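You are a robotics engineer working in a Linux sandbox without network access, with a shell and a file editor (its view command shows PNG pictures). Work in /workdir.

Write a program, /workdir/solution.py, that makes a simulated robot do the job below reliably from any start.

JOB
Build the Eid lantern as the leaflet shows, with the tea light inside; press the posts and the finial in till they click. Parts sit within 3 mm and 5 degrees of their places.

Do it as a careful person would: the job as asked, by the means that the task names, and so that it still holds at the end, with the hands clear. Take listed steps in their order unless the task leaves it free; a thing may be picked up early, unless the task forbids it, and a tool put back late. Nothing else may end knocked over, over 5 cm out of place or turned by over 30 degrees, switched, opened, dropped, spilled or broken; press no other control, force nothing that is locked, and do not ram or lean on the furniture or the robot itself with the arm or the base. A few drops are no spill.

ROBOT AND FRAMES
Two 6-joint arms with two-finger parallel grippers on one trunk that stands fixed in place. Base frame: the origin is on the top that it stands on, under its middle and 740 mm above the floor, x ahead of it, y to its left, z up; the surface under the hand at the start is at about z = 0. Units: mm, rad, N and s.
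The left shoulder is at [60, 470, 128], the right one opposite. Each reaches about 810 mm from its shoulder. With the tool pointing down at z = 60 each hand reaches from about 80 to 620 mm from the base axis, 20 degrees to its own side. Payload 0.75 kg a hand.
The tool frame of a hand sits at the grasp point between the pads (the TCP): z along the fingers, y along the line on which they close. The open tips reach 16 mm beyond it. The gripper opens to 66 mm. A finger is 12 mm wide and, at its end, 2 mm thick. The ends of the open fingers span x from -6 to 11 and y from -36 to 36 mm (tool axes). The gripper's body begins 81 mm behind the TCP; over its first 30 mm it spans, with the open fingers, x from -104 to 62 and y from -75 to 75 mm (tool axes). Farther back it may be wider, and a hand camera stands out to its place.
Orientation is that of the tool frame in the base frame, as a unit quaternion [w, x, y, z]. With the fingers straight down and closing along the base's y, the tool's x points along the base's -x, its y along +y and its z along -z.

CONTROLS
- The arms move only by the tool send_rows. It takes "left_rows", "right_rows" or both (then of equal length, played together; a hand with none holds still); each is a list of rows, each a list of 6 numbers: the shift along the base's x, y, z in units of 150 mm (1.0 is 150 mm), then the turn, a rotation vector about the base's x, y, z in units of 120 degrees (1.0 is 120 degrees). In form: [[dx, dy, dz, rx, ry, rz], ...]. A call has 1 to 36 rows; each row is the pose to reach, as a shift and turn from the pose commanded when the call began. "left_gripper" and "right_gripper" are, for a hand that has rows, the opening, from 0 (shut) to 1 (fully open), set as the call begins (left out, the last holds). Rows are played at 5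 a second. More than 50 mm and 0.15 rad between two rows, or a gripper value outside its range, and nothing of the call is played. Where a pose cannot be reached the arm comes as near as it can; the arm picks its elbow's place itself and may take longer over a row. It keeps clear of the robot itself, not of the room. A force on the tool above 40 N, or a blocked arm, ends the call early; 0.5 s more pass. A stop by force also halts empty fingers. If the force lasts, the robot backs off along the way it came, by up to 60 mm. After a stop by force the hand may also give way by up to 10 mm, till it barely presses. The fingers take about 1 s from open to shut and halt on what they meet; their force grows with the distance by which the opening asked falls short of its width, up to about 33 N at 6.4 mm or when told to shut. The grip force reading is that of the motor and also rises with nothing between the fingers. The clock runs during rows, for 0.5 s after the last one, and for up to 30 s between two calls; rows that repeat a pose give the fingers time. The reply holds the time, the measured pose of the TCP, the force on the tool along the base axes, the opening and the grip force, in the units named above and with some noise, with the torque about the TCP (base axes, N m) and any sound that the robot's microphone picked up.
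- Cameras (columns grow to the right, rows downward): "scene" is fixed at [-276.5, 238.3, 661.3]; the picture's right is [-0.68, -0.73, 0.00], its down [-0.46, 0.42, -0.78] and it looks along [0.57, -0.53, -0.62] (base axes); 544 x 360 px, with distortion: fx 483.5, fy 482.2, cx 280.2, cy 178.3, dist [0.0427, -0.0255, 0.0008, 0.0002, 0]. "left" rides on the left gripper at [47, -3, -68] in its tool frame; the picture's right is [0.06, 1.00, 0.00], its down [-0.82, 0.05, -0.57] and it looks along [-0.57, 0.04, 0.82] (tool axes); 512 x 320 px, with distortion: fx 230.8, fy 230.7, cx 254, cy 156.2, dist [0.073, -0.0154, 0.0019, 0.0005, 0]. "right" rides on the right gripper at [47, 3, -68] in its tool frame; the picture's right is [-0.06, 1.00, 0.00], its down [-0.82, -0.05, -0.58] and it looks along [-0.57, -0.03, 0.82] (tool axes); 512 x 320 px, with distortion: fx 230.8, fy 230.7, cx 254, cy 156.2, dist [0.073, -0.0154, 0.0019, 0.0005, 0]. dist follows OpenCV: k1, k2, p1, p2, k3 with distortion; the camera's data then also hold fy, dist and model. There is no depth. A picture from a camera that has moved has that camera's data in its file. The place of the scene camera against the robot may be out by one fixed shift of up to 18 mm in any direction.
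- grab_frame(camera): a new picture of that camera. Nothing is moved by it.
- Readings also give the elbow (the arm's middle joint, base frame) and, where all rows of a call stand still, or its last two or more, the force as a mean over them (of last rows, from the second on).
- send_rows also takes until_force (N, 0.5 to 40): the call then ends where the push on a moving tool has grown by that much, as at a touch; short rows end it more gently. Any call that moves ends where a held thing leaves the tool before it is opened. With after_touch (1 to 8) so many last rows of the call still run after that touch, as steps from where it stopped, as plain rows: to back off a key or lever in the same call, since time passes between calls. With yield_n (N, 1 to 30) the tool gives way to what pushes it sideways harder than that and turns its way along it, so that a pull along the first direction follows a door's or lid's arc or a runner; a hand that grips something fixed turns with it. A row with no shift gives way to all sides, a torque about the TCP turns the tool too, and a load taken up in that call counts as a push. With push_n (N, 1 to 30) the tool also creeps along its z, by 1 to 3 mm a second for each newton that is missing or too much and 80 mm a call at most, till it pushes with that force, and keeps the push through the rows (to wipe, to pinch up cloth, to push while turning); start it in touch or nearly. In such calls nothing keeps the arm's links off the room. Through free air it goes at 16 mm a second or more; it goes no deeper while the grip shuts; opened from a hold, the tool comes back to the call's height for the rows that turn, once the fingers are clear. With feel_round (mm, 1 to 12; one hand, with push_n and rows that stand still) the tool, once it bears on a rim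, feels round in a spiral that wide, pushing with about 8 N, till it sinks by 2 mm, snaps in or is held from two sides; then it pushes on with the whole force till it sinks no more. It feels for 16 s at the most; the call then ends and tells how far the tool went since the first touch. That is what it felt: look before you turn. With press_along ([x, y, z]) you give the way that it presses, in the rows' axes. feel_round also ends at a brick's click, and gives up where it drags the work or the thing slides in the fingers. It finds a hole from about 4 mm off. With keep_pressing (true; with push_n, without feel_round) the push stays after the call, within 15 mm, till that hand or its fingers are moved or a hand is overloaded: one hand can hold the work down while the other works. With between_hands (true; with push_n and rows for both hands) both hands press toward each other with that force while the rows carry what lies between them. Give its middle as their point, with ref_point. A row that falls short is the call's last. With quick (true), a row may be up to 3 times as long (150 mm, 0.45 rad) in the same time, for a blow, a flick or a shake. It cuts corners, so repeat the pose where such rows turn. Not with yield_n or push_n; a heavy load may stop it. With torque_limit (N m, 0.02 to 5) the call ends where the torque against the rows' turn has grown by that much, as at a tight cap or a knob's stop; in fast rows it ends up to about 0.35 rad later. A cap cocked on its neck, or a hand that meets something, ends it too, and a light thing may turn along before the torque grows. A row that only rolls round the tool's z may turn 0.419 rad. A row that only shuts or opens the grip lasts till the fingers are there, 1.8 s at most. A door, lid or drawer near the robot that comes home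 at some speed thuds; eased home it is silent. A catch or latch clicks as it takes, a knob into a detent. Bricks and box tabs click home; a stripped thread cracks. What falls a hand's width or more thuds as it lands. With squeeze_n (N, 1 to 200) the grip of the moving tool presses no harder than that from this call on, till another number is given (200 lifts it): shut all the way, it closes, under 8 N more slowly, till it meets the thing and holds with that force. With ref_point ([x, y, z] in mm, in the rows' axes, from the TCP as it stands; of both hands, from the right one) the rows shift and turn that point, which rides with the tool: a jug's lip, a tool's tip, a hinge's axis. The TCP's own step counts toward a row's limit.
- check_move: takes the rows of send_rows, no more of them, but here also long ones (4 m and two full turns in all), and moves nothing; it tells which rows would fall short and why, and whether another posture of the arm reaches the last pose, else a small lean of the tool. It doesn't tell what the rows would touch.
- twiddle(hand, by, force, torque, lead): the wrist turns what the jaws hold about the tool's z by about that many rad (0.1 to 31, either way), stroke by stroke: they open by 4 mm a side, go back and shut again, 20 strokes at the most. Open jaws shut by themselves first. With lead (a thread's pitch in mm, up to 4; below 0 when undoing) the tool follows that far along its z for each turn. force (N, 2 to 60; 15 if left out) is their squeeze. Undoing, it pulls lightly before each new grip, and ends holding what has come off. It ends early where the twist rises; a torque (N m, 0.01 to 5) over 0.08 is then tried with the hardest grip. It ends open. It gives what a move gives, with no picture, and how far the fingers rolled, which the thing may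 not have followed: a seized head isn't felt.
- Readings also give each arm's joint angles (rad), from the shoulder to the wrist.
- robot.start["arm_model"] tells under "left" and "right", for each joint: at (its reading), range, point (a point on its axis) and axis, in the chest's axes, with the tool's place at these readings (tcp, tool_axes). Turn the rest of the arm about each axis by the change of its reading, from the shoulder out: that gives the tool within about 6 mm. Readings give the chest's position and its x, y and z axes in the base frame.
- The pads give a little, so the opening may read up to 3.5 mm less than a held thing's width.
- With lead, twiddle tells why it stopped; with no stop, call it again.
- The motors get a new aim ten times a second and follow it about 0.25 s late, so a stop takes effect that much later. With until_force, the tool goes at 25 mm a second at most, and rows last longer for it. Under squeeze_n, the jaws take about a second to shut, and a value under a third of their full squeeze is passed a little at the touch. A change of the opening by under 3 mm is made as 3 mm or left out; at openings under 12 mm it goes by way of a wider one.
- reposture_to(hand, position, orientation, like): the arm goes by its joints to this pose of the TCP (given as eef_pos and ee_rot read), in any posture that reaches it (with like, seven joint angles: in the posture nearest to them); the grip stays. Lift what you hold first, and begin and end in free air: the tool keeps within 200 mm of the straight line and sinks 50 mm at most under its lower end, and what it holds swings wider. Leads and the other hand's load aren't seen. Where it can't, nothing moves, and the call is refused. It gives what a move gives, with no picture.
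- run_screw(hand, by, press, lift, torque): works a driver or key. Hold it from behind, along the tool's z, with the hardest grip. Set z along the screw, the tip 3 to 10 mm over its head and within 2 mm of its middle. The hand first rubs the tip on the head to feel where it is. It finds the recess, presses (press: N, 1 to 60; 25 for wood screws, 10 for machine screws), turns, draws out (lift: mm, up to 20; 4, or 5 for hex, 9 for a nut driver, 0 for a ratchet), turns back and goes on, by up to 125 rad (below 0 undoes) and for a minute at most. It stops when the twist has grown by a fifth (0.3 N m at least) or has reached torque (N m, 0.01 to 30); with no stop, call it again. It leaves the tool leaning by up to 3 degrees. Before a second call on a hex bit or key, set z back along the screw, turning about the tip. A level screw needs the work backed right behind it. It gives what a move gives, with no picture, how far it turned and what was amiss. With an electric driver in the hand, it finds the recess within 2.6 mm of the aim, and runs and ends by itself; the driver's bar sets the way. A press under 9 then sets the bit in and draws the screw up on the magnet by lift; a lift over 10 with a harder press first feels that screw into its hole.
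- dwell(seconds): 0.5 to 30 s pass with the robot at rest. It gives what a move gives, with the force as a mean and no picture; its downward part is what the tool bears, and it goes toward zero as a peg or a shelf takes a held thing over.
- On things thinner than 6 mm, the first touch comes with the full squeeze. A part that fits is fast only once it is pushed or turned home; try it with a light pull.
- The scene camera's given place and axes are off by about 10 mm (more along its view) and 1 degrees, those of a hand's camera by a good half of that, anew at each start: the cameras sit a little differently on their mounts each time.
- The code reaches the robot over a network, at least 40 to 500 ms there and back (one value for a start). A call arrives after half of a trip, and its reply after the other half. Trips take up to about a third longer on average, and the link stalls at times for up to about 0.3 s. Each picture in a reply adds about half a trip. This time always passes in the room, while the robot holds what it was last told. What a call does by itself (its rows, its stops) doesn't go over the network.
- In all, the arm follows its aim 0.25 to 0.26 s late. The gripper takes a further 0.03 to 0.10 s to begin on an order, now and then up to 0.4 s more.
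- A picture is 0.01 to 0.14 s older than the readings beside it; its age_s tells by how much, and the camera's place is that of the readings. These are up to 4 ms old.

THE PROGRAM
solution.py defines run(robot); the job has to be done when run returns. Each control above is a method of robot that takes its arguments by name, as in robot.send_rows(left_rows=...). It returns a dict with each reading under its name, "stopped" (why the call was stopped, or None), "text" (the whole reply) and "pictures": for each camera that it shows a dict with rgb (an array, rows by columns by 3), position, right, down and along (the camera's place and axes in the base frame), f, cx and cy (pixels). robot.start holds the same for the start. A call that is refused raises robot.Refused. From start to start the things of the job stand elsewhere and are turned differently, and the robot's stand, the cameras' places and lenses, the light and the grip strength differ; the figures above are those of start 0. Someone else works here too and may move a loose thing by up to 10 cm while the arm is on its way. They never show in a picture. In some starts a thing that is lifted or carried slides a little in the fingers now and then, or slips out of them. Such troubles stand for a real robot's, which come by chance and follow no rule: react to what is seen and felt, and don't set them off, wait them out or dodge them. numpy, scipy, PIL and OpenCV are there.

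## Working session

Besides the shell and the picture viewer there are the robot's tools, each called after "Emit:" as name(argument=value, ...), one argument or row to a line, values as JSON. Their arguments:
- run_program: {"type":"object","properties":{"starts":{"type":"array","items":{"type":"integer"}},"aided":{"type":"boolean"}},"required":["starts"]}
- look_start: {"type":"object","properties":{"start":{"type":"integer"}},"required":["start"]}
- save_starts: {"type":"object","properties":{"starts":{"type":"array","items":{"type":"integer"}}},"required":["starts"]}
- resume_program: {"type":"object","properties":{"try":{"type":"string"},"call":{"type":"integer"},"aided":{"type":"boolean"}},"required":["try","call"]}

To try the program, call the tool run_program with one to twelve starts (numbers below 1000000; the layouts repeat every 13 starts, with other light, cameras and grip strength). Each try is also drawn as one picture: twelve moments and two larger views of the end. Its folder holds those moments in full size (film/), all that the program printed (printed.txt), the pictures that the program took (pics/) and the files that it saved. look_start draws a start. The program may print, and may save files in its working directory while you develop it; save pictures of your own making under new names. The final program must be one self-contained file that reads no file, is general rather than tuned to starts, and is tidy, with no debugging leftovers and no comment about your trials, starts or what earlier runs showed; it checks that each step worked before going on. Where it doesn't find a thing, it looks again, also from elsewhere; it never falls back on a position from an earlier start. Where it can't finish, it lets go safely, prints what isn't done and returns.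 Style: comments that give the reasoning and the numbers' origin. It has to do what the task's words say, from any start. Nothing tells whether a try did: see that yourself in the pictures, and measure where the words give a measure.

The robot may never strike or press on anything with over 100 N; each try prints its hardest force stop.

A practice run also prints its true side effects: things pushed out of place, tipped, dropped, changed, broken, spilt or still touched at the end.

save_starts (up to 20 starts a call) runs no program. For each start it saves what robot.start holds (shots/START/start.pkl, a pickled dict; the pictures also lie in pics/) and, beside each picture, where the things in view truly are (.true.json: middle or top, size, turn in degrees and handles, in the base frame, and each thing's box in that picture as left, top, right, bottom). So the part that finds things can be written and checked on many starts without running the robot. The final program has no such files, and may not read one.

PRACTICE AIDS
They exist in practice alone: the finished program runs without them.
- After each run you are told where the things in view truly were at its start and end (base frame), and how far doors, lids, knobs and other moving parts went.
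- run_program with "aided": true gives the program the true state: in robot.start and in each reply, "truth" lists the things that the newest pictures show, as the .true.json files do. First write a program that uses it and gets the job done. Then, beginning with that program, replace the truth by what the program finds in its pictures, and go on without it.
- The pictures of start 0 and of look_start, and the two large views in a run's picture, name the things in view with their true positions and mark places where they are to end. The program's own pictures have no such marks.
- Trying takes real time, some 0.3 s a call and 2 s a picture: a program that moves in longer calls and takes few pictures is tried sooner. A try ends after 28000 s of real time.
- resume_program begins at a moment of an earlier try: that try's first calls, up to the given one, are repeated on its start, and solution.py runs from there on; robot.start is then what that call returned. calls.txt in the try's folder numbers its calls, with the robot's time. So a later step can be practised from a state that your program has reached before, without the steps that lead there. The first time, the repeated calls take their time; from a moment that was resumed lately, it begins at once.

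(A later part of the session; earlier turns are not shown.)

```bash
cd /workdir && cat src/c_shapes.py src/d_arm.py
```

```text
# ---------------------------------------------------------------- the things (mm, measured in close-up pictures)

def finger_shape(side):
    """One finger in the tool frame, with its tip's inner face on y = 0: a wedge and its wide root."""
    def points(*p):
        return np.array(p, float) * (1, side, 1)
    near, far, outer = points((9.1, -0.2, 12.9), (-0.8, -0.2, 12.9), (9.1, 1.6, 12.9))
    outer_back, far_back = points((18.6, 22.6, -35), (-18.3, 4.7, -35))
    shape = Shape().line(outer, outer_back, (1, 0, -0.3), -side * Y, "black")
    shape.line(far, far_back, (0, -side, -0.3), X, "black").line(near, far, (0, -side, -0.3), -Z, "black")
    shape.solid(points((9, 0, 12.8), (-0.7, 0, 12.8), (9, 1.5, 12.8), (-0.7, 1.5, 12.8),
                       (19.5, 5.3, -40), (19.5, 24.6, -40), (-30, 8.3, -68), (-30, 34, -68)))
    return shape.solid(points(*[(x, y, z) for x, z in ((19.5, -40), (25, -44), (27, -54), (22, -66), (0, -66))
                                for y in (6, 27)]))


FINGERS = [(side, finger_shape(side)) for side in (1, -1)]
FINGERTIP = np.array([4.2, 0, 12.9])
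# The gripper's body as the task gives it, a wider part behind it up to the wrist, and the camera.
HAND = (Shape().solid(square(83, -81, 75, (-21, 0)) + square(83, -111, 75, (-21, 0)))
        .solid(square(90, -111, 80, (-20, 0)) + square(60, -230, 60))
        .solid(square(25, -52, 25, (50, 0)) + square(25, -111, 25, (50, 0))))


def fingers_in(picture, camera_in_tool, opening, wanted=False):
    return [(picture, shape, inv(camera_in_tool) @ shift(y=side * opening / 2), wanted) for side, shape in FINGERS]


def find_mount(pictures, nominal):
    """The camera's true place on the hand, from the outline of the fully open fingers."""
    def scene(x):
        return [item for p in pictures for item in fingers_in(p, nominal @ nudge(x), 66.0, True)]
    cov = np.diag(np.square([4, 4, 9] + [0.5 * DEG] * 3))
    fits = [Fit(scene, cov, [0, 0, ahead, 0, 0, 0], 30) for ahead in (0, -14, 14)]
    best = max(fits, key=lambda f: min(f.found.values()))
    return nominal @ nudge(best.x), min(best.found.values())


BASE_TOP, BOARD_TOP = 18.0, 8.0
SOCKETS = [shift(42 * sx, 42 * sy, BASE_TOP) for sx, sy in ((1, 1), (1, -1), (-1, 1), (-1, -1))]
POST_LENGTH, PEG_LENGTH = 100.0, 12.0
POST_TOP = BASE_TOP + POST_LENGTH
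PANEL_WIDTH, PANEL_HEIGHT, PANEL_THICKNESS = 75.0, 97.0, 2.0
TEA_LIGHT_HEIGHT, RING_HEIGHT = 16.0, 4.0
COLLAR_TOP, EAVE_DEPTH, FINIAL_PEG = 62.0, 7.0, 9.8
RACK_DEPTH = 13.0
RACK_POSTS = [shift(x, y, 21) for y in (-40, -95) for x in (28, -28)]
RACK_PANELS = [shift(0, y, 8) for y in (12, 46, 80, 114)]


def base_shape():
    shape = Shape().stack([square(57, 0), square(57, BASE_TOP)], [None, "green", "green"])
    for socket in SOCKETS:
        mouth = apply(socket, square(7.1, 0))
        for a, b in zip(mouth, np.roll(mouth, -1, 0)):
            shape.line(a, b, Z, np.cross(unit(b - a), Z), "green")
    top = BASE_TOP + RING_HEIGHT
    ring = [circle(23.1, BASE_TOP), circle(23.1, top), circle(19.8, top), circle(19.8, BASE_TOP)]
    shape.stack(ring, [None, "gold", "gold", "gold", None], hides=False)
    shape.patch("green", np.vstack([border(square(52, BASE_TOP)), circle(31, BASE_TOP)]))
    shape.patch("green", border(square(66, BASE_TOP / 2)), -1)
    return shape.patch("gold", circle(21.5, top), 0.7).patch("gold", circle(8, top), -0.5).lying(90 * DEG)


def post_shape():
    """16 mm square with a groove 3 wide and 4 deep in each face; the origin is at its shoulder."""
    face = np.array([(7.9, -7.9, 0), (7.9, -1.5, 0), (4, -1.5, 0), (4, 1.5, 0), (7.9, 1.5, 0)])
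    outline = np.vstack([apply(turn(Z * k * np.pi / 2), face) for k in range(4)])
    shape = Shape().stack([outline, outline + POST_LENGTH * Z], ["gold"] * 3, hides=False)
    for half, at in [(4, (0, 0))] + [(3.2, (4.7 * sx, 4.7 * sy)) for sx in (1, -1) for sy in (1, -1)]:
        shape.solid(square(half, 0, at=at) + square(half, POST_LENGTH, at=at))
    return shape.solid(square(6.5, -PEG_LENGTH) + square(6.5, 0))


def rack_shape():
    """A felt board with two wooden blocks, one for the posts and one for the panels."""
    shape = Shape().stack([square(62.5, z, 135) for z in (0, 7.7)], [None, "wood", "felt"])
    blocks = [(44.8, (0, -67.5)), (63.9, (0, 63))]
    for half, at in blocks:
        shape.stack([square(45.9, z, half, at) for z in (7.7, 21)], ["wood"] * 3)
    shape.patch("felt", np.vstack([border(square(55, 7.7, 129)), border(square(40, 7.7, 8, (0, -122)))]))
    shape.patch("felt", border(square(71, 4, 143)), -1)
    shape.patch("felt", np.vstack([border(square(36, 21, half - 9, at)) for half, at in blocks]), -1)
    return shape.patch("gold", np.vstack([apply(at, square(4, 50)) for at in RACK_POSTS]), 0.3)


def board_shape():
    """The felt board on which the small parts came, with a wooden holder."""
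    shape = Shape(0.4).stack([square(75, z, 115) for z in (0, BOARD_TOP)], [None, "wood", "felt"])
    shape.stack([square(17.5, z, at=(40, -85)) for z in (BOARD_TOP, 20)], ["wood"] * 3)
    shape.patch("felt", border(square(69, BOARD_TOP, 109))).patch("felt", border(square(83, 4, 123)), -1)
    return shape.patch("felt", border(square(10, 20, at=(40, -85))), -0.3)


def panel_shape(colour):
    """Printed on both faces (x across, z up from its foot), with white cut edges."""
    low, high = (square(PANEL_WIDTH / 2, z, PANEL_THICKNESS / 2) for z in (0, PANEL_HEIGHT))
    walls = [([low[i], low[(i + 1) % 4], high[(i + 1) % 4], high[i]], ("card" if i % 2 else colour))
             for i in range(4)]
    return Shape(0.3, 7.0).mesh(walls + [(low[::-1], "card"), (high, "card")], True).solid(low + high)


def tea_light_shape():
    top = TEA_LIGHT_HEIGHT
    shape = Shape().stack([circle(19, 0), circle(19, top)], ["white"] * 3, creases=True)
    flame = [circle(r, z, 12) for r, z in ((2.5, top), (4.4, 22), (4.2, 27), (0.7, 35.7))]
    shape.stack(flame, [None, "gold", "gold", "gold", None])
    shape.patch("white", np.vstack([circle(11, top), circle(15, top)])).patch("white", circle(29, top / 2), -1)
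    return shape.patch("gold", circle(1.5, 25, 4), 0.3).lying(0)


def roof_shape():
    """A green pyramid with a gold collar round the finial's hole. Its gold eave fits over the posts
    like a lid, with 1.5 mm of play."""
    shape = Shape().stack([square(57, 0), square(57, 11), square(53.1, 11), square(15.5, 42.5)],
                          [None, "gold", "gold", "green", None], creases=True)
    collar = [circle(14.1, 42.5), circle(14.1, COLLAR_TOP), circle(4.2, COLLAR_TOP), circle(4.2, 52)]
    shape.stack(collar, ["green", "gold", "gold", "any", None], hides=False, creases=True)
    shape.solid(np.vstack(collar[:2]))
    shape.patch("gold", circle(9, COLLAR_TOP)).patch("gold", border(square(55, 11)), 0.5)
    return shape.patch("green", border(square(46, 17))).patch("green", border(square(64, 11)), -1).lying(90 * DEG)


def finial_shape():
    """A round-tipped peg under a barrel, and on it a crescent in the x-z plane; the origin is at its shoulder."""
    profile = ((1.5, -9.8), (3.2, -8.4), (4, -6), (4, 0), (9, 0), (9, 13.5), (3, 16.5))
    shape = Shape().stack([circle(r, z, 20) for r, z in profile], ["gold"] * 7 + [None])
    outer = [(11.7 * np.sin(a), 28 - 11.7 * np.cos(a)) for a in np.linspace(-126, 126, 17) * DEG]
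    inner = [(9 * np.sin(a), 32.8 - 9 * np.cos(a)) for a in np.linspace(-103, 103, 17) * DEG]
    # Each ring is one cut across the crescent, from horn to horn.
    cuts = [[(xo, -1.5, zo), (xo, 1.5, zo), (xi, 1.5, zi), (xi, -1.5, zi)] for (xo, zo), (xi, zi) in zip(outer, inner)]
    shape.stack(cuts, ["gold"] * 18)
    # It lies with its crescent level, toward +x and 2 degrees down.
    shape.patch("gold", [(x, y, 13) for x in (2, 7, 12) for y in (-5, 0, 5)] + [(19, y, 10) for y in (-4, 0, 4)])
    shape.patch("gold", [(x, y, 10) for x in (-5, 24, 29) for y in ((0,) if x < 0 else (-9.5, 9.5))], 0.3)
    shape.patch("gold", border(square(32, 8, 18, (12, 0))), -1.5)
    level = pose(np.array([Y, Z, X]).T, (0, 0, 9.4))
    # After a fall the crescent may also stand on its rim, 6 degrees up.
    rest, on_rim = level @ turn(X * 2 * DEG), level @ turn(X * -6 * DEG) @ turn(Z * 90 * DEG)
    about_face = flat(22, 0, np.pi)
    return shape.lying(2 * np.pi, rest, [about_face @ rest, on_rim, about_face @ on_rim])


BASE, POST, RACK, TEA_LIGHT = base_shape(), post_shape(), rack_shape(), tea_light_shape()
BOARD, ROOF, FINIAL = board_shape(), roof_shape(), finial_shape()
PANELS = {colour: panel_shape(colour) for colour in ("purple", "green")}


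# ---------------------------------------------------------------- the arm

class Trouble(Exception):
    """A step did not work; the text says what was seen or felt."""


class Lost(Exception):
    """A part has left the fingers, or is not seen where it was put."""


    """A thing is not found from any view, so there is no use in trying on."""


def about_z(angle):
    c, s = np.cos(angle), np.sin(angle)
    return np.array([[c, -s, 0], [s, c, 0], [0, 0, 1]])


def about_y(angle):
    c, s = np.cos(angle), np.sin(angle)
    return np.array([[c, 0, s], [0, 1, 0], [-s, 0, c]])


def aimed(heading, lean=0.0, roll=0.0):
    """Fingers down, the camera looking toward `heading`; `lean` swings the tips that way, `roll` sideways."""
    return pose(about_z(heading)) @ turn(X * roll) @ pose(about_y(np.pi - lean))


def eased(rows):
    """Shares of a way for about that many full-speed rows, starting and ending gently."""
    n = int(np.ceil(rows))
    weights = np.ones(max(n, 1)) if n < 3 else np.r_[0.3, 0.7, np.ones(n - 2), 0.7, 0.3]
    return np.cumsum(weights) / weights.sum()


class Arm:
    """One arm: waist, shoulder, elbow, forearm roll, wrist pitch and wrist roll, all 0 when it points up.

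    Poses handed in and out are true ones: the readings corrected by `errors`, which the pictures teach.
    """

    # A joint comes to rest off its aim by droop and by friction against the way it came, each with a
    # part that grows with the joint's load. These are first guesses (rad); every free move refines them.
    LAG = np.array([[0, -6, 0, 0], [3, 3, 13, -13], [0, 0, 9, -7], [-1, -2, 0, 0], [2, -3, 0, 0], [0, -4, 0, 0]]) * 1e-3
    LAG_SPREAD = np.array([3, 3, 5, 4]) * 1e-3
    LAG_SCATTER = 2.5e-3
    # N m per rad, from pressing on the table.
    STIFFNESS = np.array([43, 265, 227, 78, 37, 10.4])
    # Joint zero errors (6), sag of joints 2 to 5 under their load (4), the hand's seat (6).
    ERROR_SPREAD = np.r_[0.2 * DEG, [1.5 * DEG] * 2, [3 * DEG] * 3, [0.6 * DEG] * 4, 1.5, 1.5, 2.5, [0.3 * DEG] * 3]

    def __init__(self, robot, side):
        self.robot, self.side = robot, side
        model = robot.start["arm_model"][side]
        _, shoulder, _, elbow, _, wrist, _ = np.array(model["point"])
        self.shoulder = shoulder + robot.start["chest position"]
        self.upper, self.fore = np.linalg.norm(elbow - shoulder), np.linalg.norm(wrist - elbow)
        self.hand = np.linalg.norm(model["tcp"] - wrist)
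        outward = unit((wrist - shoulder) * (1, 1, 0))
        self.crook = np.arctan2((elbow - shoulder) @ outward, (elbow - shoulder)[2]) - model["at"][1]
        # Kept 0.08 rad off the stops, and off the straight elbow, where the arm loses its way out.
        self.limits = np.delete(model["range"], 2, 0) + (0.08, -0.08)
        self.limits[2, 0] = 0.5
        self.errors = np.zeros(len(self.ERROR_SPREAD))
        self.lag, self.lag_cov = self.LAG.copy(), np.tile(np.diag(self.LAG_SPREAD ** 2), (6, 1, 1))
        self.way = np.zeros(6)
        self._take(robot.start)
        self.aim = self.q.copy()
        self.gains, self.mount, self._mounts = 1.0, None, []
        self.clicks, self.stopped, self.holding = 0, None, 0

    # ---- kinematics

    def frames(self, q):
        """The read pose of the tool, the joints' axes and a point on each."""
        waist = about_z(q[0])
        elbow = self.shoulder + waist @ about_y(q[1] + self.crook)[:, 2] * self.upper
        forearm = waist @ about_y(q[1] + q[2])
        wrist = elbow + forearm[:, 2] * self.fore
        rolled = forearm @ about_z(q[3])
        R = rolled @ about_y(q[4]) @ about_z(q[5])
        axes = np.array([Z, waist[:, 1], waist[:, 1], forearm[:, 2], rolled[:, 1], R[:, 2]])
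        points = np.array([self.shoulder, self.shoulder, elbow, wrist, wrist, wrist])
        return pose(R, wrist + R[:, 2] * self.hand), axes, points

    def load(self, q):
        """The weight's torque on each joint, as the lever of the hand's middle over 300 mm."""
        T, axes, points = self.frames(q)
        arms = T[:3, 3] - 100 * T[:3, 2] - points
        return (axes[:, 1] * arms[:, 0] - axes[:, 0] * arms[:, 1]) / 300 * (0, 1, 1, 1, 1, 0)

    def inverse(self, T):
        """The joints for a read pose, with the wrist bent the way that it is; None if out of reach."""
        x, y, z = T[:3, 3] - T[:3, 2] * self.hand - self.shoulder
        span, a, b = np.linalg.norm((x, y, z)), self.upper, self.fore
        if not abs(a - b) < span < a + b:
            return None
        waist, slant = np.arctan2(y, x), np.arctan2(np.hypot(x, y), z)
        shoulder = slant - np.arccos((a * a + span * span - b * b) / (2 * a * span)) - self.crook
        forearm = slant + np.arccos((b * b + span * span - a * a) / (2 * b * span))
        W = (about_z(waist) @ about_y(forearm)).T @ T[:3, :3]
        s = self.bend
        return np.array([waist, shoulder, forearm - shoulder, np.arctan2(s * W[1, 2], s * W[0, 2]),
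                         s * tilt_of(W), np.arctan2(s * W[2, 1], -s * W[2, 0])])

    def tool(self, q=None, errors=None):
        """The true pose of the tool."""
        q, errors = self.q if q is None else q, self.errors if errors is None else errors
        return self.frames(q + errors[:6] + np.r_[0, errors[6:10], 0] * self.load(q))[0] @ nudge(errors[10:])

    def joints_for(self, T, near=None):
        """The readings at which the tool is truly at T; None if the arm can't get there."""
        q = self.q if near is None else near
        for _ in range(4):
            q = self.inverse(T @ inv(self.tool(q)) @ self.frames(q)[0])
            if q is None:
                return None
        # With the wrist nearly straight, its two rolling joints would have to swing wildly.
        return q if ((q > self.limits[:, 0]) & (q < self.limits[:, 1])).all() and abs(q[4]) > 0.3 else None

    # ---- moving

    def _take(self, reply):
        w, x, y, z = reply[self.side + "_ee_rot"]
        self.read = pose(Rotation.from_quat([x, y, z, w]).as_matrix(), reply[self.side + "_eef_pos"])
        self.bend = np.copysign(1, reply[self.side + "_joint angles"][5])
        self.q = self.inverse(self.read)
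        self.opening = reply[self.side + "_opening"]
        self.force = np.array(reply.get(self.side + "_mean force", reply[self.side + "_ft_force"]))

    def wake(self):
        """Rows count from the commanded pose, which no reading tells; one absolute move makes it known.
        Where that is refused, the aims stay off by the joints' first lag, and the lag learns it."""
        T = shift(z=10) @ self.read
        x, y, z, w = Rotation.from_matrix(T[:3, :3]).as_quat()
        try:
            self._take(self.robot.reposture_to(hand=self.side, position=T[:3, 3].tolist(), orientation=[w, x, y, z]))
        except self.robot.Refused:
            return
        self.aim = self.inverse(T)

    def send(self, aims, opening=None, **options):
        """Play joint aims as rows. Returns False if the robot ended the call early."""
        if opening is not None:
            options[self.side + "_gripper"] = float(np.clip(opening / 66, 0, 1))
            self.holding = 0
        aims = self._filled(aims)
        for first in range(0, len(aims), 36):
            begin, chunk = self.frames(self.aim)[0], aims[first:first + 36]
            rows = [(gap(begin, self.frames(aim)[0]) / np.repeat([150, 120 * DEG], 3)).tolist() for aim in chunk]
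            try:
                reply = self.robot.send_rows(**{self.side + "_rows": rows}, **options)
            except self.robot.Refused as refusal:
                raise Trouble(f"a move was refused ({refusal})")
            self._take(reply)
            heard = reply["text"].partition("heard")[2]
            self.clicks += heard.count("snap") + heard.count("click") - heard.count("pop")
            self.stopped = reply["stopped"] or ("out of reach" if "out of reach" in reply["text"] else None)
            self.aim = np.array(chunk[-1])
            if self.stopped:
                self.aim, self.way = self.q.copy(), np.zeros(6)
            if self.opening < self.holding / 3:
                self.holding = 0
                raise Lost("the part has left the fingers")
            if self.stopped:
                return False
        return True

    def _filled(self, aims):
        """Put rows in between where two aims are farther apart than a row may be (50 mm, 0.15 rad)."""
        rows, last = [], self.aim
        for aim in aims:
            step = gap(self.frames(last)[0], self.frames(aim)[0])
            shares = np.linalg.norm(step[:3]) / 46, np.linalg.norm(step[3:]) / 0.14, abs(aim - last).max() / 0.2
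            n = int(max(shares)) + 1
            rows += [last + (aim - last) * k / n for k in range(1, n + 1)]
            last = aim
        return rows

    def _terms(self, q, way):
        load = self.load(q)
        return np.c_[np.ones(6), way, load, way * abs(load)]

    def lag_at(self, q, way):
        return (self.lag * self._terms(q, way)).sum(1)

    def follow(self, path, opening=None, free=True):
        """Lead the joints through `path`, each aim ahead by what that joint needs in its direction."""
        aims, last, way, run = [], self.q, self.way.copy(), np.zeros(6)
        for q in path:
            # A joint is turned round only for 1.5 mrad or more; less is lost in the scatter.
            going = (np.abs(q - last) > 1.5e-3) | ((q - last) * way > 0)
            now = np.where(going, np.sign(q - last), way)
            run = np.where(now == way, run, 0) + going * np.abs(q - last)
            way, last = now, np.where(going, q, last)
            aims.append(last - self.lag_at(last, way))
        self.way = way
        if not self.send(aims + aims[-1:], opening):
            return False
        terms = self._terms(self.q, way)
        surprise = self.q - self.aim - self.lag_at(self.q, way)
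        for j in np.flatnonzero((run > 0.015) & (np.abs(surprise) < 0.02) & free):
            gain = self.lag_cov[j] @ terms[j] / (terms[j] @ self.lag_cov[j] @ terms[j] + self.LAG_SCATTER ** 2)
            self.lag[j] += gain * surprise[j]
            self.lag_cov[j] += 0.002 * np.diag(self.LAG_SPREAD ** 2) - np.outer(gain, terms[j] @ self.lag_cov[j])
        return True

    def arc_to(self, goal, speed=45.0, start=None):
        """The joints along a way to the joints `goal`, all turning at once, at up to `speed` mm a row."""
        start = self.q if start is None else start
        probe = [self.frames(start + (goal - start) * s)[0] for s in np.linspace(0, 1, 9)]
        steps = np.array([gap(a, b) for a, b in zip(probe, probe[1:])])
        shifts, turns = np.linalg.norm(steps[:, :3], axis=1), np.linalg.norm(steps[:, 3:], axis=1)
        return [start + (goal - start) * s for s in eased(8 * max(shifts.max() / speed, turns.max() / 0.135))]

    def line_to(self, T, speed=20.0, start=None):
        """The joints along a straight way to T; None if the arm can't keep to it."""
        path = [self.q if start is None else start]
        here = self.tool(path[0])
        step = gap(here, T)
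        for s in eased(max(np.linalg.norm(step[:3]) / speed, np.linalg.norm(step[3:]) / 0.1)):
            path.append(self.joints_for(moved(here, step * s), path[-1]))
            if path[-1] is None:
                return None
        return path[1:]

    def straight(self, T, speed=20.0, opening=None, free=True):
        path = self.line_to(T, speed)
        if path is None:
            raise Trouble(f"the hand cannot reach {T[:3, 3].round()}")
        return self.follow(path, opening, free)

    def inch(self, down, aside=(0, 0), rows=1):
        """A small step down, and as far aside as shoulder and elbow can go without turning round.

        Turns of the commanded pose arrive in lumps of about 10 mrad and a joint that turns round is
        uncertain by a millimetre, while a plain shift with loaded joints is followed to 0.4 mm."""
        command = self.frames(self.aim)[0]
        outward = about_z(self.q[0])[:, 0]
        across = np.cross(Z, outward)
        aside = np.r_[aside, 0]

        def change(step):
            return self.inverse(shift(*step) @ command) - self.aim
        sinking, reaching = change(-Z * down)[1:3], change(outward * (aside @ outward))[1:3]
        share = min([1.0] + [-0.9 * s / r for s, r in zip(sinking, reaching) if s * r < 0])
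        step = -Z * down + outward * (aside @ outward) * share
        sideways = aside @ across
        if abs(sideways) > 0.25:
            way = self.way.copy()
            way[0] = np.sign(sideways)
            slack = abs(self.q - self.aim - self.lag_at(self.q, way))[0] if way[0] != self.way[0] else 0
            radius = (command[:3, 3] - self.shoulder) @ outward
            step, self.way = step + across * (sideways + 0.8 * way[0] * slack * radius), way
        return self.send([self.aim + change(step * k / rows) for k in range(1, rows + 1)] + [self.aim + change(step)])

    def funnel(self, point, goal, step=3.0, give=2.5):
        """Sink till `point` (tool frame) is at `goal`, steering on the way; returns whether it got there.

        Free steps come out a quarter short at worst, and their force varies by 3 N. So it counts as held up
        once the force has grown by 7 N, or by 2 N with the steps short by `give` mm more."""
        missing, behind, least = goal - apply(self.tool(), point), 0, self.force[2]
        for _ in range(int(-missing[2] / (0.75 * step)) + 5):
            down = min(step, -missing[2])
            if down < 0.6:
                return True
            if not self.inch(down, 0.9 * missing[:2], 1 + int(down / 5)):
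                break
            before, missing = missing[2], goal - apply(self.tool(), point)
            behind, least = max(behind + 0.75 * down - (missing[2] - before), 0), min(least, self.force[2])
            if self.force[2] - least > (2 if behind > give else 7):
                break
        return False

    def push(self, point, newtons):
        """Press straight down through `point` (tool frame). A shift of the command would also push
        sideways, so each joint is aimed past its reading by just the torque that the force needs."""
        _, axes, points = self.frames(self.q)
        torque = np.cross(axes, apply(self.read, point) - points) @ (-Z * newtons) / 1000
        self.way = np.where(np.abs(torque) > 0.05 * newtons, np.sign(torque), 0)
        aim = self.q - self.lag_at(self.q, self.way) + torque / self.STIFFNESS
        return self.send([(self.aim + aim) / 2, aim, aim, aim])

    def relax(self, ramp=2):
        """Take the force off without moving: each aim goes to the middle of its joint's slack."""
        self.way = np.zeros(6)
        aim = self.q - self.lag_at(self.q, self.way)
        return self.send(list(np.linspace(self.aim, aim, ramp + 1)[1:]) + [aim])

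    def grip(self, opening):
        """The fingers take a second from open to shut, and may begin half a second late."""
        self.send([self.aim] * (3 + int(5 * abs(opening - self.opening) / 66)), opening)
        self.holding = 0 if opening else self.opening

    # ---- seeing

    def look(self):
        """A picture from this hand, with the joints at which it was taken."""
        picture = Picture(self.robot.grab_frame(camera=self.side)["pictures"][self.side], self.gains)
        # The camera's pose is given with more digits than the tool's, so it tells the joints better.
        self._mounts.append(six(inv(self.read) @ picture.read))
        self.nominal_mount = nudge(np.mean(self._mounts, 0))
        self.q = picture.q = self.inverse(picture.read @ inv(self.nominal_mount))
        picture.opening = self.opening
        return picture

    def camera(self, picture, errors=None):
        return self.tool(picture.q, errors) @ self.mount
```

```bash
cd /workdir && cat src/e_world.py src/f_eyes.py; sed -n 288,297p src/g_job.py
```

```text
# ---------------------------------------------------------------- where things are

class Thing:
    """A shape with its pose on what carries it: the table (None), another thing, or the arm."""

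    def __init__(self, name, shape, slot):
        self.name, self.shape, self.slot = name, shape, slot
        self.pose, self.on = None, None

    def root(self):
        return self.on.root() if isinstance(self.on, Thing) else self


class World:
    """The things' poses and the arm's errors, with one covariance for all (an extended Kalman filter).

    Every picture so improves both, and most of all the place of a held part against its target."""

    def __init__(self, arm):
        self.arm, self.things = arm, []
        self.cov = np.diag(arm.ERROR_SPREAD ** 2)
        self.last_q = arm.q

    def add(self, name, shape):
        thing = Thing(name, shape, len(self.cov) + np.arange(6))
        self.cov = np.pad(self.cov, (0, 6))
        self.things.append(thing)
        return thing

    def put(self, thing, T, spread, on=None):
        """Start afresh with a thing."""
        thing.pose, thing.on = T, on
        self.cov[thing.slot] = 0
        self.cov[:, thing.slot] = 0
        self.doubt(thing, spread)

    def doubt(self, thing, spread):
        """Let a thing have shifted and turned by so much: a held one in the tool's frame, any other in
        its own. If that lies on its side, its y is taken to be up, however it has rolled."""
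        effect, axes = np.eye(6), thing.pose[:3, :3]
        if thing.on is self.arm:
            effect[:3, 3:] = np.cross(np.eye(3), thing.pose[:3, 3]).T
        else:
            lying = np.array([np.cross(Z, axes[:, 2]), Z, axes[:, 2]]).T
            effect[:3, :3] = effect[3:, 3:] = axes if abs(axes[2, 2]) > 0.5 else lying
        self.cov[np.ix_(thing.slot, thing.slot)] += effect * np.square(spread) @ effect.T

    def where(self, thing):
        carrier = np.eye(4) if thing.on is None else self.arm.tool() if thing.on is self.arm else self.where(thing.on)
        return carrier @ thing.pose

    def known(self, thing):
        return thing.pose is not None and (thing.on in (None, self.arm) or self.known(thing.on))

    def fit(self, picture, wanted, reach=20.0):
        """Fit the wanted things to a picture, changing nothing yet."""
        arm = self.arm
        free = list(dict.fromkeys(list(wanted) + [t.root() for t in wanted]))
        shown = list(wanted) + [t for t in self.things if self.known(t) and t not in wanted]
        slots = np.concatenate([np.arange(len(arm.errors))] + [t.slot for t in free])
        part = {t: slice(len(arm.errors) + 6 * k, len(arm.errors) + 6 * k + 6) for k, t in enumerate(free)}
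        fingers = fingers_in(picture, arm.mount, picture.opening)

        def scene(x):
            to_camera = {arm: inv(arm.mount), None: inv(arm.camera(picture, arm.errors + x[:len(arm.errors)]))}

            def place(t):
                if t not in to_camera:
                    to_camera[t] = place(t.on) @ (moved(t.pose, x[part[t]]) if t in part else t.pose)
                return to_camera[t]
            return [(picture, t.shape, place(t), t in wanted) for t in shown] + fingers

        # What the error model leaves out grows with the way that the joints have come since the last fit.
        cov = self.cov.copy()
        way = np.linalg.norm(picture.q - self.last_q)
        seat = np.arange(len(arm.errors) - 6, len(arm.errors))
        cov[seat, seat] += np.repeat([0.4, 0.08 * DEG], 3) ** 2 * min(way + 0.02, 1.5)
        fit = Fit(scene, cov[np.ix_(slots, slots)], reach=reach)
        fit.picture, fit.slots, fit.before = picture, slots, cov
        fit.shares = {t: fit.found[i] for i, t in enumerate(wanted)}
        fit.counts = {t: fit.count[i] for i, t in enumerate(wanted)}
        fit.shows = lambda t: fit.counts[t] >= 12 and fit.shares[t] > t.shape.least_share
        return fit

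    def keep(self, fit):
        """Take a fit over. What was not in it follows as far as its errors go together with those that were."""
        inner = fit.before[np.ix_(fit.slots, fit.slots)]
        gain = np.linalg.solve(inner, fit.before[fit.slots]).T
        change = gain @ fit.x
        cov = fit.before - gain @ (inner - fit.cov) @ gain.T
        self.cov, self.last_q = (cov + cov.T) / 2, fit.picture.q
        self.arm.errors = self.arm.errors + change[:len(self.arm.errors)]
        for thing in self.things:
            if thing.pose is not None:
                thing.pose = moved(thing.pose, change[thing.slot])


class Plan:
    """The table from above, put together from pictures: colour maps at any height on a 2.5 mm grid."""

    CELL = 2.5

    def __init__(self, arm, pictures, low, high, held=None):
        self.low = np.array(low, float)
        self.xy = np.stack(np.meshgrid(*[np.arange(a, b, self.CELL) for a, b in zip(low, high)]), -1)
        self.views, self._maps = [], {}
        for picture in pictures:
            free = np.ones(picture.rgb.shape[:2], np.float32)
            in_view = [item[1:3] for item in fingers_in(picture, arm.mount, picture.opening)]
            for shape, T in in_view + ([(held.shape, inv(arm.mount) @ held.pose)] if held else []):
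                for _, corners in shape.solids:
                    ends = apply(T, corners)
                    lines = np.vstack([np.linspace(a, ends, 12).reshape(-1, 3) for a in ends])
                    outline = picture.project(lines[lines[:, 2] > 6]).clip(-2000, 2000)
                    cv2.fillConvexPoly(free, cv2.convexHull(outline.astype(np.int32)), 0)
            self.views.append((picture, inv(arm.camera(picture)), cv2.erode(free, np.ones((7, 7)))))

    def colour(self, colour, z):
        """The mean likeness to a colour at height z, and where any picture shows that level."""
        if (colour, z) not in self._maps:
            total = weight = 0
            for picture, to_camera, free in self.views:
                points = apply(to_camera, np.dstack([self.xy, np.full(self.xy.shape[:2], z)]))
                pixels = picture.project(points)
                # Steep views count most, since tall things hide least in them.
                steep = (inv(to_camera)[2, 3] - z) / np.linalg.norm(points, axis=2)
                shows = picture.sample(pixels, free) * picture.inside(pixels, 1) * (points[..., 2] > 20) * steep ** 6
                total, weight = total + shows * picture.sample(pixels, picture.map(colour)), weight + shows
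            self._maps[colour, z] = (total / np.maximum(weight, 1e-6)).astype(np.float32), weight > 0.01
        return self._maps[colour, z]

    def sweep(self, shape, floor=0.0, allowed=True, most=3):
        """The best places for a shape by its colour patches, as (score up to 1, place), the best first."""
        reach = max(np.abs(points[:, :2]).max() for _, points, _ in shape.patches) * 1.45
        half = int(reach / self.CELL) + 1
        yaws = np.linspace(0, shape.repeats, int(shape.repeats * min(reach, 130) / 8) + 1, endpoint=False)
        best, best_yaw = np.full(self.xy.shape[:2], -9.0), np.zeros(self.xy.shape[:2])
        for yaw in yaws:
            score = 0
            for colour, points, weight in shape.patches:
                like, seen = self.colour(colour, points[0, 2] + floor)
                cells = np.round(apply(turn(Z * yaw), points)[:, :2] / self.CELL).astype(int) + half
                kernel = np.zeros((2 * half + 1,) * 2, np.float32)
                np.add.at(kernel, (cells[:, 1], cells[:, 0]), weight / len(cells))
                # What no picture shows neither speaks for a place nor against it.
                score = score + cv2.filter2D(np.where(seen, like, np.float32(0.3)), -1, kernel)
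            best_yaw, best = np.where(score > best, yaw, best_yaw), np.maximum(best, score)
        best = np.where(allowed, best / sum(max(weight, 0) for _, _, weight in shape.patches), -9)
        places = []
        for _ in range(most):
            cell = np.unravel_index(best.argmax(), best.shape)
            places.append((best[cell], flat(*self.xy[cell], best_yaw[cell], floor)))
            best[np.linalg.norm(self.xy - self.xy[cell], axis=2) < 30] = -9
        return places


# ---------------------------------------------------------------- finding things and getting about

def spread(shifts, degrees):
    return np.r_[shifts, np.array(degrees) * DEG]


def raised(T, height):
    return shift(z=height) @ T


def backed(T, height):
    """Raised within the plane between the fingers, so that a rolled hand passes what lies between them."""
    up = Z - T[2, 1] * T[:3, 1]
    return shift(*up * height / up[2]) @ T


class Bench:
    """The right arm at the table: what it knows of the things, how it finds them, and how it gets about."""

    AREA = ((20, -680), (640, 200))
    # (x, y, z, heading, lean): together these show the whole area from above.
    VIEWS = [(300, -400, 280, 0, -20), (150, -220, 280, 0, -20), (270, -220, 280, 0, -20),
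             (380, -220, 270, 0, -15), (290, -100, 260, 60, -10)]
    MORE_VIEWS = [(220, -330, 290, 90, -15), (330, -300, 280, -90, -15), (300, -540, 270, 0, -15),
                  (200, -60, 260, 90, -5), (400, -120, 240, 30, 0)]
    TRUNK_RADIUS = 45
    ON_TABLE = spread([15, 15, 0.05], [0.01, 0.01, 6])

    def __init__(self, robot):
        self.robot, self.arm = robot, Arm(robot, "right")
        self.world = world = World(self.arm)
        self.base, self.rack = world.add("base", BASE), world.add("rack", RACK)
        self.posts = [world.add("post", POST) for _ in RACK_POSTS]
        self.panels = [world.add("panel", PANELS["green"]) for _ in RACK_PANELS]
        self.tea_light, self.roof = world.add("tea light", TEA_LIGHT), world.add("roof", ROOF)
        self.finial, self.board = world.add("finial", FINIAL), world.add("board", BOARD)
        # How far off a sweep may leave each of them. The small ones may be on the board or half on it.
        self.sweep_spread = {self.base: self.ON_TABLE, self.rack: self.ON_TABLE, self.board: self.ON_TABLE,
                             self.tea_light: spread([4, 4, 5], [1.5, 1.5, 0.01]),
                             self.roof: spread([5, 5, 5], [5, 5, 5]), self.finial: spread([4, 5, 4], [1, 15, 12])}
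        self.leaflet, self.base_yaw, self.held, self.homes, self.seats = np.zeros((0, 3)), 0.0, None, {}, {}
        # The robot's own trunk, and this arm's column on its foot plate.
        column = [circle(75, z) for z in range(0, 200, 20)] + [circle(r, 20, 48) for r in (80, 100)]
        self.body = np.vstack([np.vstack(column) + self.arm.shoulder * (1, 1, 0)]
                              + [circle(self.TRUNK_RADIUS, z) for z in range(0, 200, 20)])

    # ---- finding

    def survey(self):
        arm, world = self.arm, self.world
        other = Arm(self.robot, "left")
        other.follow(other.arc_to(other.joints_for(shift(300, 420, 250) @ aimed(0))), 66)
        pictures = []
        for view in self.VIEWS:
            arm.follow(arm.arc_to(arm.joints_for(self.view_pose(*view))), 66, free=bool(pictures))
            if not pictures:
                arm.wake()
            pictures.append(arm.look())
        arm.gains = table_gains([picture.rgb for picture in pictures])
        for picture in pictures:
            picture.rgb *= arm.gains.astype(np.float32)
        arm.mount, share = find_mount(pictures[1:3], arm.nominal_mount)
        if share < 0.5:
            raise Trouble("the hand's camera does not show the fingers")
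        # Till the base has taught the arm's errors, pictures do not fit together, so each is swept alone.
        if not any(self.find(self.base, [pictures[k]]) for k in (2, 3, 1, 0, 4)):
            self.search(self.base)
        for picture in sorted(pictures, key=lambda p: np.linalg.norm(p.q - world.last_q))[1:]:
            self.study(picture, self.base)
        self.find_leaflet(pictures)
        for post, T in zip(self.posts, RACK_POSTS):
            world.put(post, T, spread([0.3, 0.3, 0.1], [0.3, 0.3, 1]), self.rack)
        for panel, T in zip(self.panels, RACK_PANELS):
            world.put(panel, T, spread([0.5, 0.5, 0.1], [2, 0.1, 0.5]), self.rack)
        for thing in (self.rack, self.roof, self.tea_light, self.finial):
            if not self.find(thing, pictures):
                self.search(thing)
        self.find(self.board, pictures)
        self.read_colours(pictures)

    @staticmethod
    def view_pose(x, y, z, heading, lean):
        return shift(x, y, z) @ aimed(heading * DEG, lean * DEG)

    def find_leaflet(self, pictures):
        """The leaflet is the only wide white thing. It leans back by 20 degrees from its foot, 265 mm high."""
        plan = Plan(self.arm, pictures, (380, -620), (720, 200))
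        white = cv2.blur((plan.colour("white", 0)[0] > 0.15).astype(np.float32), (20, 20)) > 0.45
        foot = np.array([plan.xy[row, line.argmax()] for row, line in enumerate(white) if line.sum() > 20])
        if len(foot) > 20:
            # Its straight foot is taken from the middle of the rows, where nothing stands before it.
            slope = np.median((foot[20:, 0] - foot[:-20, 0]) / (foot[20:, 1] - foot[:-20, 1]))
            x = np.median(foot[:, 0] - slope * foot[:, 1])
            ends = foot[np.abs(x + slope * foot[:, 1] - foot[:, 0]) < 20, 1]
            self.leaflet = np.array([(x + slope * y + 0.364 * z, y, z) for z in range(0, 280, 20)
                                     for y in np.arange(ends.min() - 30, ends.max() + 40, 20)]).reshape(-1, 3)

    def read_colours(self, pictures):
        """The two panels whose faces show the most purple against green are the purple ones."""
        face = np.array([(x, 0, z) for x in np.linspace(-33, 33, 12) for z in np.linspace(25, 92, 12)])
        purple = np.zeros(len(self.panels))
        for k, panel in enumerate(self.panels):
            seen = []
            for picture in pictures:
                to_camera = inv(self.arm.camera(picture))
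                points = apply(to_camera @ self.world.where(panel), face)
                pixels = picture.project(points)
                shows = picture.inside(pixels) & (points[:, 2] > 20)
                for other in self.panels[:k] + self.panels[k + 1:]:
                    back = inv(to_camera @ self.world.where(other))
                    shows &= ~other.shape.hides(back[:3, 3], apply(back, points), 3)
                seen.append([picture.sample(pixels[None], picture.map(c))[0] @ shows for c in ("purple", "green")])
            amounts = np.sum(seen, 0)
            purple[k] = (amounts[0] + 1) / (amounts.sum() + 2)
        for rank, k in enumerate(np.argsort(-purple)):
            colour = "purple" if rank < 2 else "green"
            self.panels[k].name, self.panels[k].shape = colour + " panel", PANELS[colour]

    def find(self, thing, pictures, on_top=False):
        """Sweep the pictures for a loose thing's colours, and try the best places by its edges.
        It is sought on the table and the board, or with `on_top` on the rack, the base and the like."""
        world, thing.pose, thing.on = self.world, None, None
        plan = Plan(self.arm, pictures, *self.AREA, self.held)
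        allowed = np.linalg.norm(plan.xy, axis=2) > self.TRUNK_RADIUS + 10
        if len(self.leaflet):
            foot = self.leaflet[self.leaflet[:, 2] == 0]
            allowed &= plan.xy[..., 0] < np.interp(plan.xy[..., 1], foot[:, 1], foot[:, 0], np.inf, np.inf)
        for other in (self.base, self.rack) + (() if thing is self.board else (self.roof, self.tea_light)):
            if other.on is None and world.known(other) and not on_top:
                own = (plan.xy - other.pose[:2, 3]) @ other.pose[:2, :2]
                allowed &= (np.abs(own) > other.shape.corners[:, :2].max(0) + 3).any(2)
        floor = BASE_TOP if on_top else 0 if self.sweep_spread[thing] is self.ON_TABLE else BOARD_TOP / 2
        # Under its roof, the base is found by way of that.
        mark, on_thing = (self.roof, self.roof.pose) if self.roof.on is thing else (thing, np.eye(4))
        for score, place in plan.sweep(mark.shape, floor + on_thing[2, 3], allowed):
            if score < 0.1:
                break
            tries = []
            for rest in [mark.shape.rest] + mark.shape.mixups:
                T = place @ rest @ inv(on_thing)
                if thing is self.base:
                    # Of the square's four turns, the one nearest to the last keeps what is built on it in place.
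                    T = T @ turn(Z * 90 * DEG * np.round(wrap(self.base_yaw - yaw_of(T)) / (90 * DEG)))
                world.put(thing, T, self.sweep_spread[thing])
                fits = [f for f in (world.fit(p, self.with_load(thing), 10) for p in pictures) if f.shows(mark)]
                # From afar they look much alike, so a mix-up has to fit better by a tenth.
                merit = sum(f.shares[mark] - 0.1 * bool(tries) for f in fits)
                tries.append((merit, T, sorted(fits, key=lambda f: -f.shares[mark] * f.counts[mark])))
            _, thing.pose, fits = max(tries, key=lambda t: t[0])
            if fits:
                world.keep(fits[0])
                for fit in fits[1:3]:
                    self.study(fit.picture, thing)
                return True
        thing.pose = None
        return False

    def search(self, thing):
        """Look for a loose thing: a small one first from here, then any from high up, beginning over and
        round where it was."""
        if thing not in self.sweep_spread:
            raise Gone(f"the {thing.name} has fallen, and the hand can take it only standing")
        views = self.VIEWS + self.MORE_VIEWS
        if thing.pose is not None:
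            x, y = self.world.where(thing)[:2, 3]
            heading = np.arctan2(y - self.arm.shoulder[1], x - self.arm.shoulder[0]) / DEG
            views = sorted(views, key=lambda v: np.hypot(v[0] + 30 - x, v[1] - y))
            views[2:2] = [(x + dx, y + dy, 250, heading, -10) for dx, dy, _ in circle(120, 0, 6)]
        if self.base.pose is not None:
            self.base_yaw = yaw_of(self.base.pose)
        small = self.sweep_spread[thing] is not self.ON_TABLE
        if small and self.find(thing, [self.arm.look()]):
            return
        self.rise(240 - self.arm.tool()[2, 3])
        thing.pose, thing.on = None, None
        pictures = []
        for view in views:
            try:
                self.travel(self.reachable(self.view_pose(*view)), None if self.held else 66)
            except Trouble:
                continue
            pictures.append(self.arm.look())
            if self.find(thing, pictures[-2:]):
                return
        if not (small and any(self.find(thing, [picture], True) for picture in pictures)):
            raise Gone(f"the {thing.name} is nowhere to be seen")

    def with_load(self, *things):
        """These things with all that stands on them or that they stand on."""
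        return [t for t in self.world.things if t.root() in [thing.root() for thing in things]]

    def study(self, picture, *needed):
        """Learn from a picture about the needed things. Returns those of them that it does not show;
        one that is hidden counts as shown by two things that stand on it."""
        wanted = self.with_load(*needed)
        while wanted:
            fit = self.world.fit(picture, wanted)
            wrong = [t for t in wanted if fit.counts[t] >= 12 and not fit.shows(t)]
            if not wrong:
                self.world.keep(fit)
                shown = [t for t in wanted if fit.shows(t)]
                return [t for t in needed if t not in shown and sum(s.on is t for s in shown) < 2]
            wanted.remove(min(wrong, key=fit.shares.get))
        return list(needed)

    # ---- getting about

    def obstacles(self, ignore=()):
        things = [t for t in self.world.things if self.world.known(t) and t is not self.held and t not in ignore]
        return np.vstack([self.leaflet, self.body] + [apply(self.world.where(t), t.shape.cloud()) for t in things])

    def clearance(self, T, obstacles, opening=None, load=True):
        """The room between the obstacles and the hand at T, with its fingers and what it holds."""
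        opening = self.arm.opening if opening is None else opening
        parts = [(HAND, np.eye(4))] + [(finger, shift(y=side * opening / 2)) for side, finger in FINGERS]
        if self.held and load:
            parts.append((self.held.shape, self.held.pose))
        near = apply(inv(T), obstacles[np.linalg.norm(obstacles - T[:3, 3], axis=1) < 300])
        if apply(T, HAND.corners)[:, 2].min() < BOARD_TOP + 4:
            return -99
        return min(shape.distance(apply(inv(U), near)) for shape, U in parts)

    def reachable(self, T):
        """T, leant away from the shoulder as little as the arm needs, about the foot of what it holds."""
        pivot = (T @ self.held.pose if self.held else T)[:3, 3]
        axis = unit(np.cross(pivot - self.arm.shoulder, Z))
        for lean in np.arange(0, 46, 3) * DEG:
            leant = shift(*pivot) @ turn(axis * lean) @ shift(*-pivot) @ T
            if self.arm.joints_for(raised(leant, 5)) is not None:
                return leant
        return T

    def rise(self, height):
        """Straight up by so much, or by as much of it as the arm can."""
        for h in np.arange(height, 0, -10):
            path = self.arm.line_to(self.reachable(raised(self.arm.tool(), h)))
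            if path:
                self.arm.follow(path)
                return

    def route(self, T, level, speed):
        """The joints along a way to T: straight up to a height, over in an arc, and straight down."""
        arm = self.arm
        up, down = (self.reachable(raised(U, level - U[2, 3])) if level > U[2, 3] + 10 else None
                    for U in (arm.tool(), T))
        path = [arm.q] if up is None else arm.line_to(up, speed * 0.7)
        over = None if path is None else arm.joints_for(T if down is None else down, path[-1])
        if over is None:
            return None
        last = [] if down is None else arm.line_to(T, speed * 0.7, over)
        return None if last is None else path[up is None:] + arm.arc_to(over, speed, path[-1]) + last

    def travel(self, T, opening=None):
        """Go to T by the lowest route that passes 15 mm clear of everything, or as clear as its ends are.
        Failing that, a tighter one is taken slowly."""
        arm = self.arm
        obstacles, here = self.obstacles(), arm.tool()
        width = max(arm.opening, opening or 0)
        ends = min(self.clearance(U, obstacles, width) for U in (here, T))
        for room, speed in ((min(15, ends - 2.5), 45), (min(8, ends - 4), 20), (min(3, ends - 4), 12)):
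            for level in np.arange(min(here[2, 3], T[2, 3]), 380, 25):
                path = self.route(T, level, 10)
                if path and all(self.clearance(arm.tool(q), obstacles, width) > room for q in path):
                    if not arm.follow(self.route(T, level, speed), opening):
                        raise Trouble(f"the arm was stopped on its way ({arm.stopped})")
                    return
        raise Trouble(f"there is no free way to {T[:3, 3].round()}")

    def best(self, poses, opening, obstacles, room=4, headroom=25, suits=None):
        """Which of some tool poses is the most upright and least twisted one that has room, can be
        reached, also from above, and `suits` what is to follow; None if there is none."""
        costs = {}
        for k, T in enumerate(poses):
            q = self.arm.joints_for(T)
            if q is not None and self.arm.joints_for(raised(T, headroom)) is not None:
                costs[k] = 3 * (np.pi - tilt_of(T)) + 0.25 * abs(q[3]) + 0.25 * abs(q[5]) + 2 * (abs(q[4]) < 0.5)
        for k in sorted(costs, key=costs.get):
            if all(self.clearance(raised(poses[k], h), obstacles, opening, False) > room for h in (0, 20, 40, 60)):
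                if suits is None or suits(k):
                    return k
        return None
            k = self.best(ends, opening, self.obstacles(ignore), 2.5)
            if k is None:
                raise Trouble(f"the hand finds no way to bring the {part.name} to its place")
            missing = self.hover(seat, seat.turns[k], looks)
            if seat.on in missing:
                self.search(seat.on.root())
            if missing:
                continue
            tip = apply(part.pose, (0, 0, low))
            for height, give in ((seat.rim + 1.5, 6), (goal, 2.5)):
```

```bash
cd /workdir && cat x_all.py res.sh ev.sh build.sh relook.py t_p.py; ls; ls tries 2>/dev/null | tail -20
```

```text
CP=[-1]
@hook(Job,'__init__')
def _(old,s,robot):
    old(s,robot); DEV['job']=s
@hook(Job,'plan')
def _(old,s):
    old(s); checkpoint(s,'survey')
@hook(Job,'do')
def _(old,s,*a):
    CP[0]+=1
    try: old(s,*a)
    except Exception:
        log(traceback.format_exc()); checkpoint(s,'fail'); raise
    checkpoint(s,'%02d'%CP[0])
@hook(Job,'survey')
def _(old,s):
    try: old(s)
    except Exception:
        log(traceback.format_exc()); raise
final_run=run
def run(robot):
    if 'RESUME' not in globals(): return final_run(Rec(robot))
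    J=begin(robot,RESUME); J.robot.n=CALL; CP[0]=FIRST-1
    J.to_do=list(J.seats)[max(FIRST-2,0):]
    try:
        globals().get('prelude',lambda J:0)(J)
        if FIRST<2: CP[0]=-1; J.make_room()
        J.assemble(); print('built')
    except Exception as e:
        log(traceback.format_exc()); print('FAILED',repr(e))
    J.withdraw()
#!/bin/bash
# res.sh RUN_startS CP [experiment]: build for resuming after checkpoint CP; prints the call
c=$(grep "== checkpoint $2" runs/$1/log.txt | awk '{print $5}')
f=$(( 10#${2/survey/-1} + 1 )) 2>/dev/null || f=0
echo "RESUME='/workdir/runs/$1/cp_$2.pkl'; CALL=$c; FIRST=$f" > /tmp/x_cfg.py
./build.sh /tmp/x_cfg.py $3 x_all.py; echo "try $1 call $c"
#!/bin/bash
# events and attempts per step of a run
for d in runs/$1_start*; do
 echo -n "${d#runs/}: "; awk '/== checkpoint/{if($3!="survey"&&$3>="02")printf "%d",n; n=0} /look/&&prev~/inch|push/{n++} !/!!/{prev=$0}' $d/log.txt; echo " $(cat $d/printed.txt | head -3 | cut -c1-200)"
 grep -h "!!\|MISSING\|pop\|thud" $d/log.txt | sed -e 's/  */ /g' -e 's/look .*MISSING/MISSING/' -e 's/grip.*//' | cut -c1-${2:-120} | sed 's/^/      /'
done
#!/bin/bash
# build.sh [experiment file]: with a file, a development build; without, the final program
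cd /workdir
if [ -n "$1" ]; then cat src/*.py devhooks.py "$@" > solution.py; else cat src/*.py > solution.py; fi
python3 -m py_compile solution.py && wc -l solution.py
from dev import *
import os
_c=os.getcwd(); os.chdir('/workdir/tmp'); exec(open('/workdir/devhooks.py').read().split("@hook(Arm,'send')")[0]); 
_h=open('/workdir/devhooks.py').read(); exec(_h[_h.index('def overlay'):_h.index("@hook(World,'fit')")]); os.chdir(_c)
def load(f):
    st,pd,need=pickle.load(open(f,'rb'))
    n=int(f.split('_start')[1].split('/')[0]); J=Job(Fake(n if os.path.exists(f'/workdir/shots/{n}') else n%13)); restore(J,st)
    p=Picture.__new__(Picture); p.__dict__=pd; p.rgb=p.rgb.astype(np.float32)
    return J,p,[J.world.things[i] for i in need]
if __name__=='__main__':
    ims=[]; x0,y0,x1,y1,sc=map(int,sys.argv[1].split(','))
    for f in sys.argv[2:]:
        J,p,need=load(f); fit=J.world.fit(p,J.with_load(*need))
        print(f[-7:-4],' '.join('%s %.2f/%d'%(t.name[:6],fit.shares[t],fit.counts[t]) for t in fit.shares if fit.counts[t]),'s%.1f'%fit.surprise)
        ims.append(overlay(fit,p,sc)[y0*sc:y1*sc,x0*sc:x1*sc])
    sheet(ims,'/workdir/tmp/s.png',min(len(ims),max(1,1600//((x1-x0)*sc))),1)
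from relook import *
ims=[]
for n in sys.argv[2:]:
    J,p,need=load('runs/%s/look_%s.pkl'%(sys.argv[1],n))
    fit=J.world.fit(p,[J.held]); sc=4
    raw=cv2.resize((255*np.clip(p.rgb/255,0,1)**0.75).astype(np.uint8)[:,:,::-1],None,fx=sc,fy=sc,interpolation=cv2.INTER_CUBIC)
    ims+= [raw[0:240*sc,232*sc:280*sc],overlay(fit,p,sc)[0:240*sc,232*sc:280*sc]]
    T=J.held.pose; print(n,six(T)*[1,1,1,57.3,57.3,57.3],'corners px',p.project(apply(inv(J.arm.mount)@T,[(-37.5,0,0),(37.5,0,0),(-37.5,0,97),(37.5,0,97)])).round().tolist())
cv2.imwrite('/tmp/s.png',np.hstack(ims))
__pycache__
build.sh
dev.py
devhooks.py
ed.py
ev.sh
geofit.py
kin.py
layouts.py
m_base.py
m_common.py
m_finger.py
m_joint.py
m_joint2.py
m_joint3.py
m_joint4.py
m_kin.py
m_lag.py
m_rack.py
m_roof.py
mc.py
mc2.py
pics
plot.py
relook.py
res.sh
runs
sheet.py
shots
slides.py
solution.py
src
start0
t1.py
t10.py
t11.py
t12.py
t13.py
t14.py
t15.py
t16.py
t17.py
t2.py
t3.py
t4.py
t5.py
t6.py
t7.py
t8.py
t9.py
t_find.py
t_p.py
t_p2.py
t_sh.py
t_stand.py
tmp
x_all.py
x_drop.py
x_fg.py
x_fin.py
x_joint.py
x_pan.py
x_pop.py
x_posts.py
x_press.py
x_res.py
x_roof.py
x_roof2.py
x_survey.py
x_t.py
x_tea.py
```

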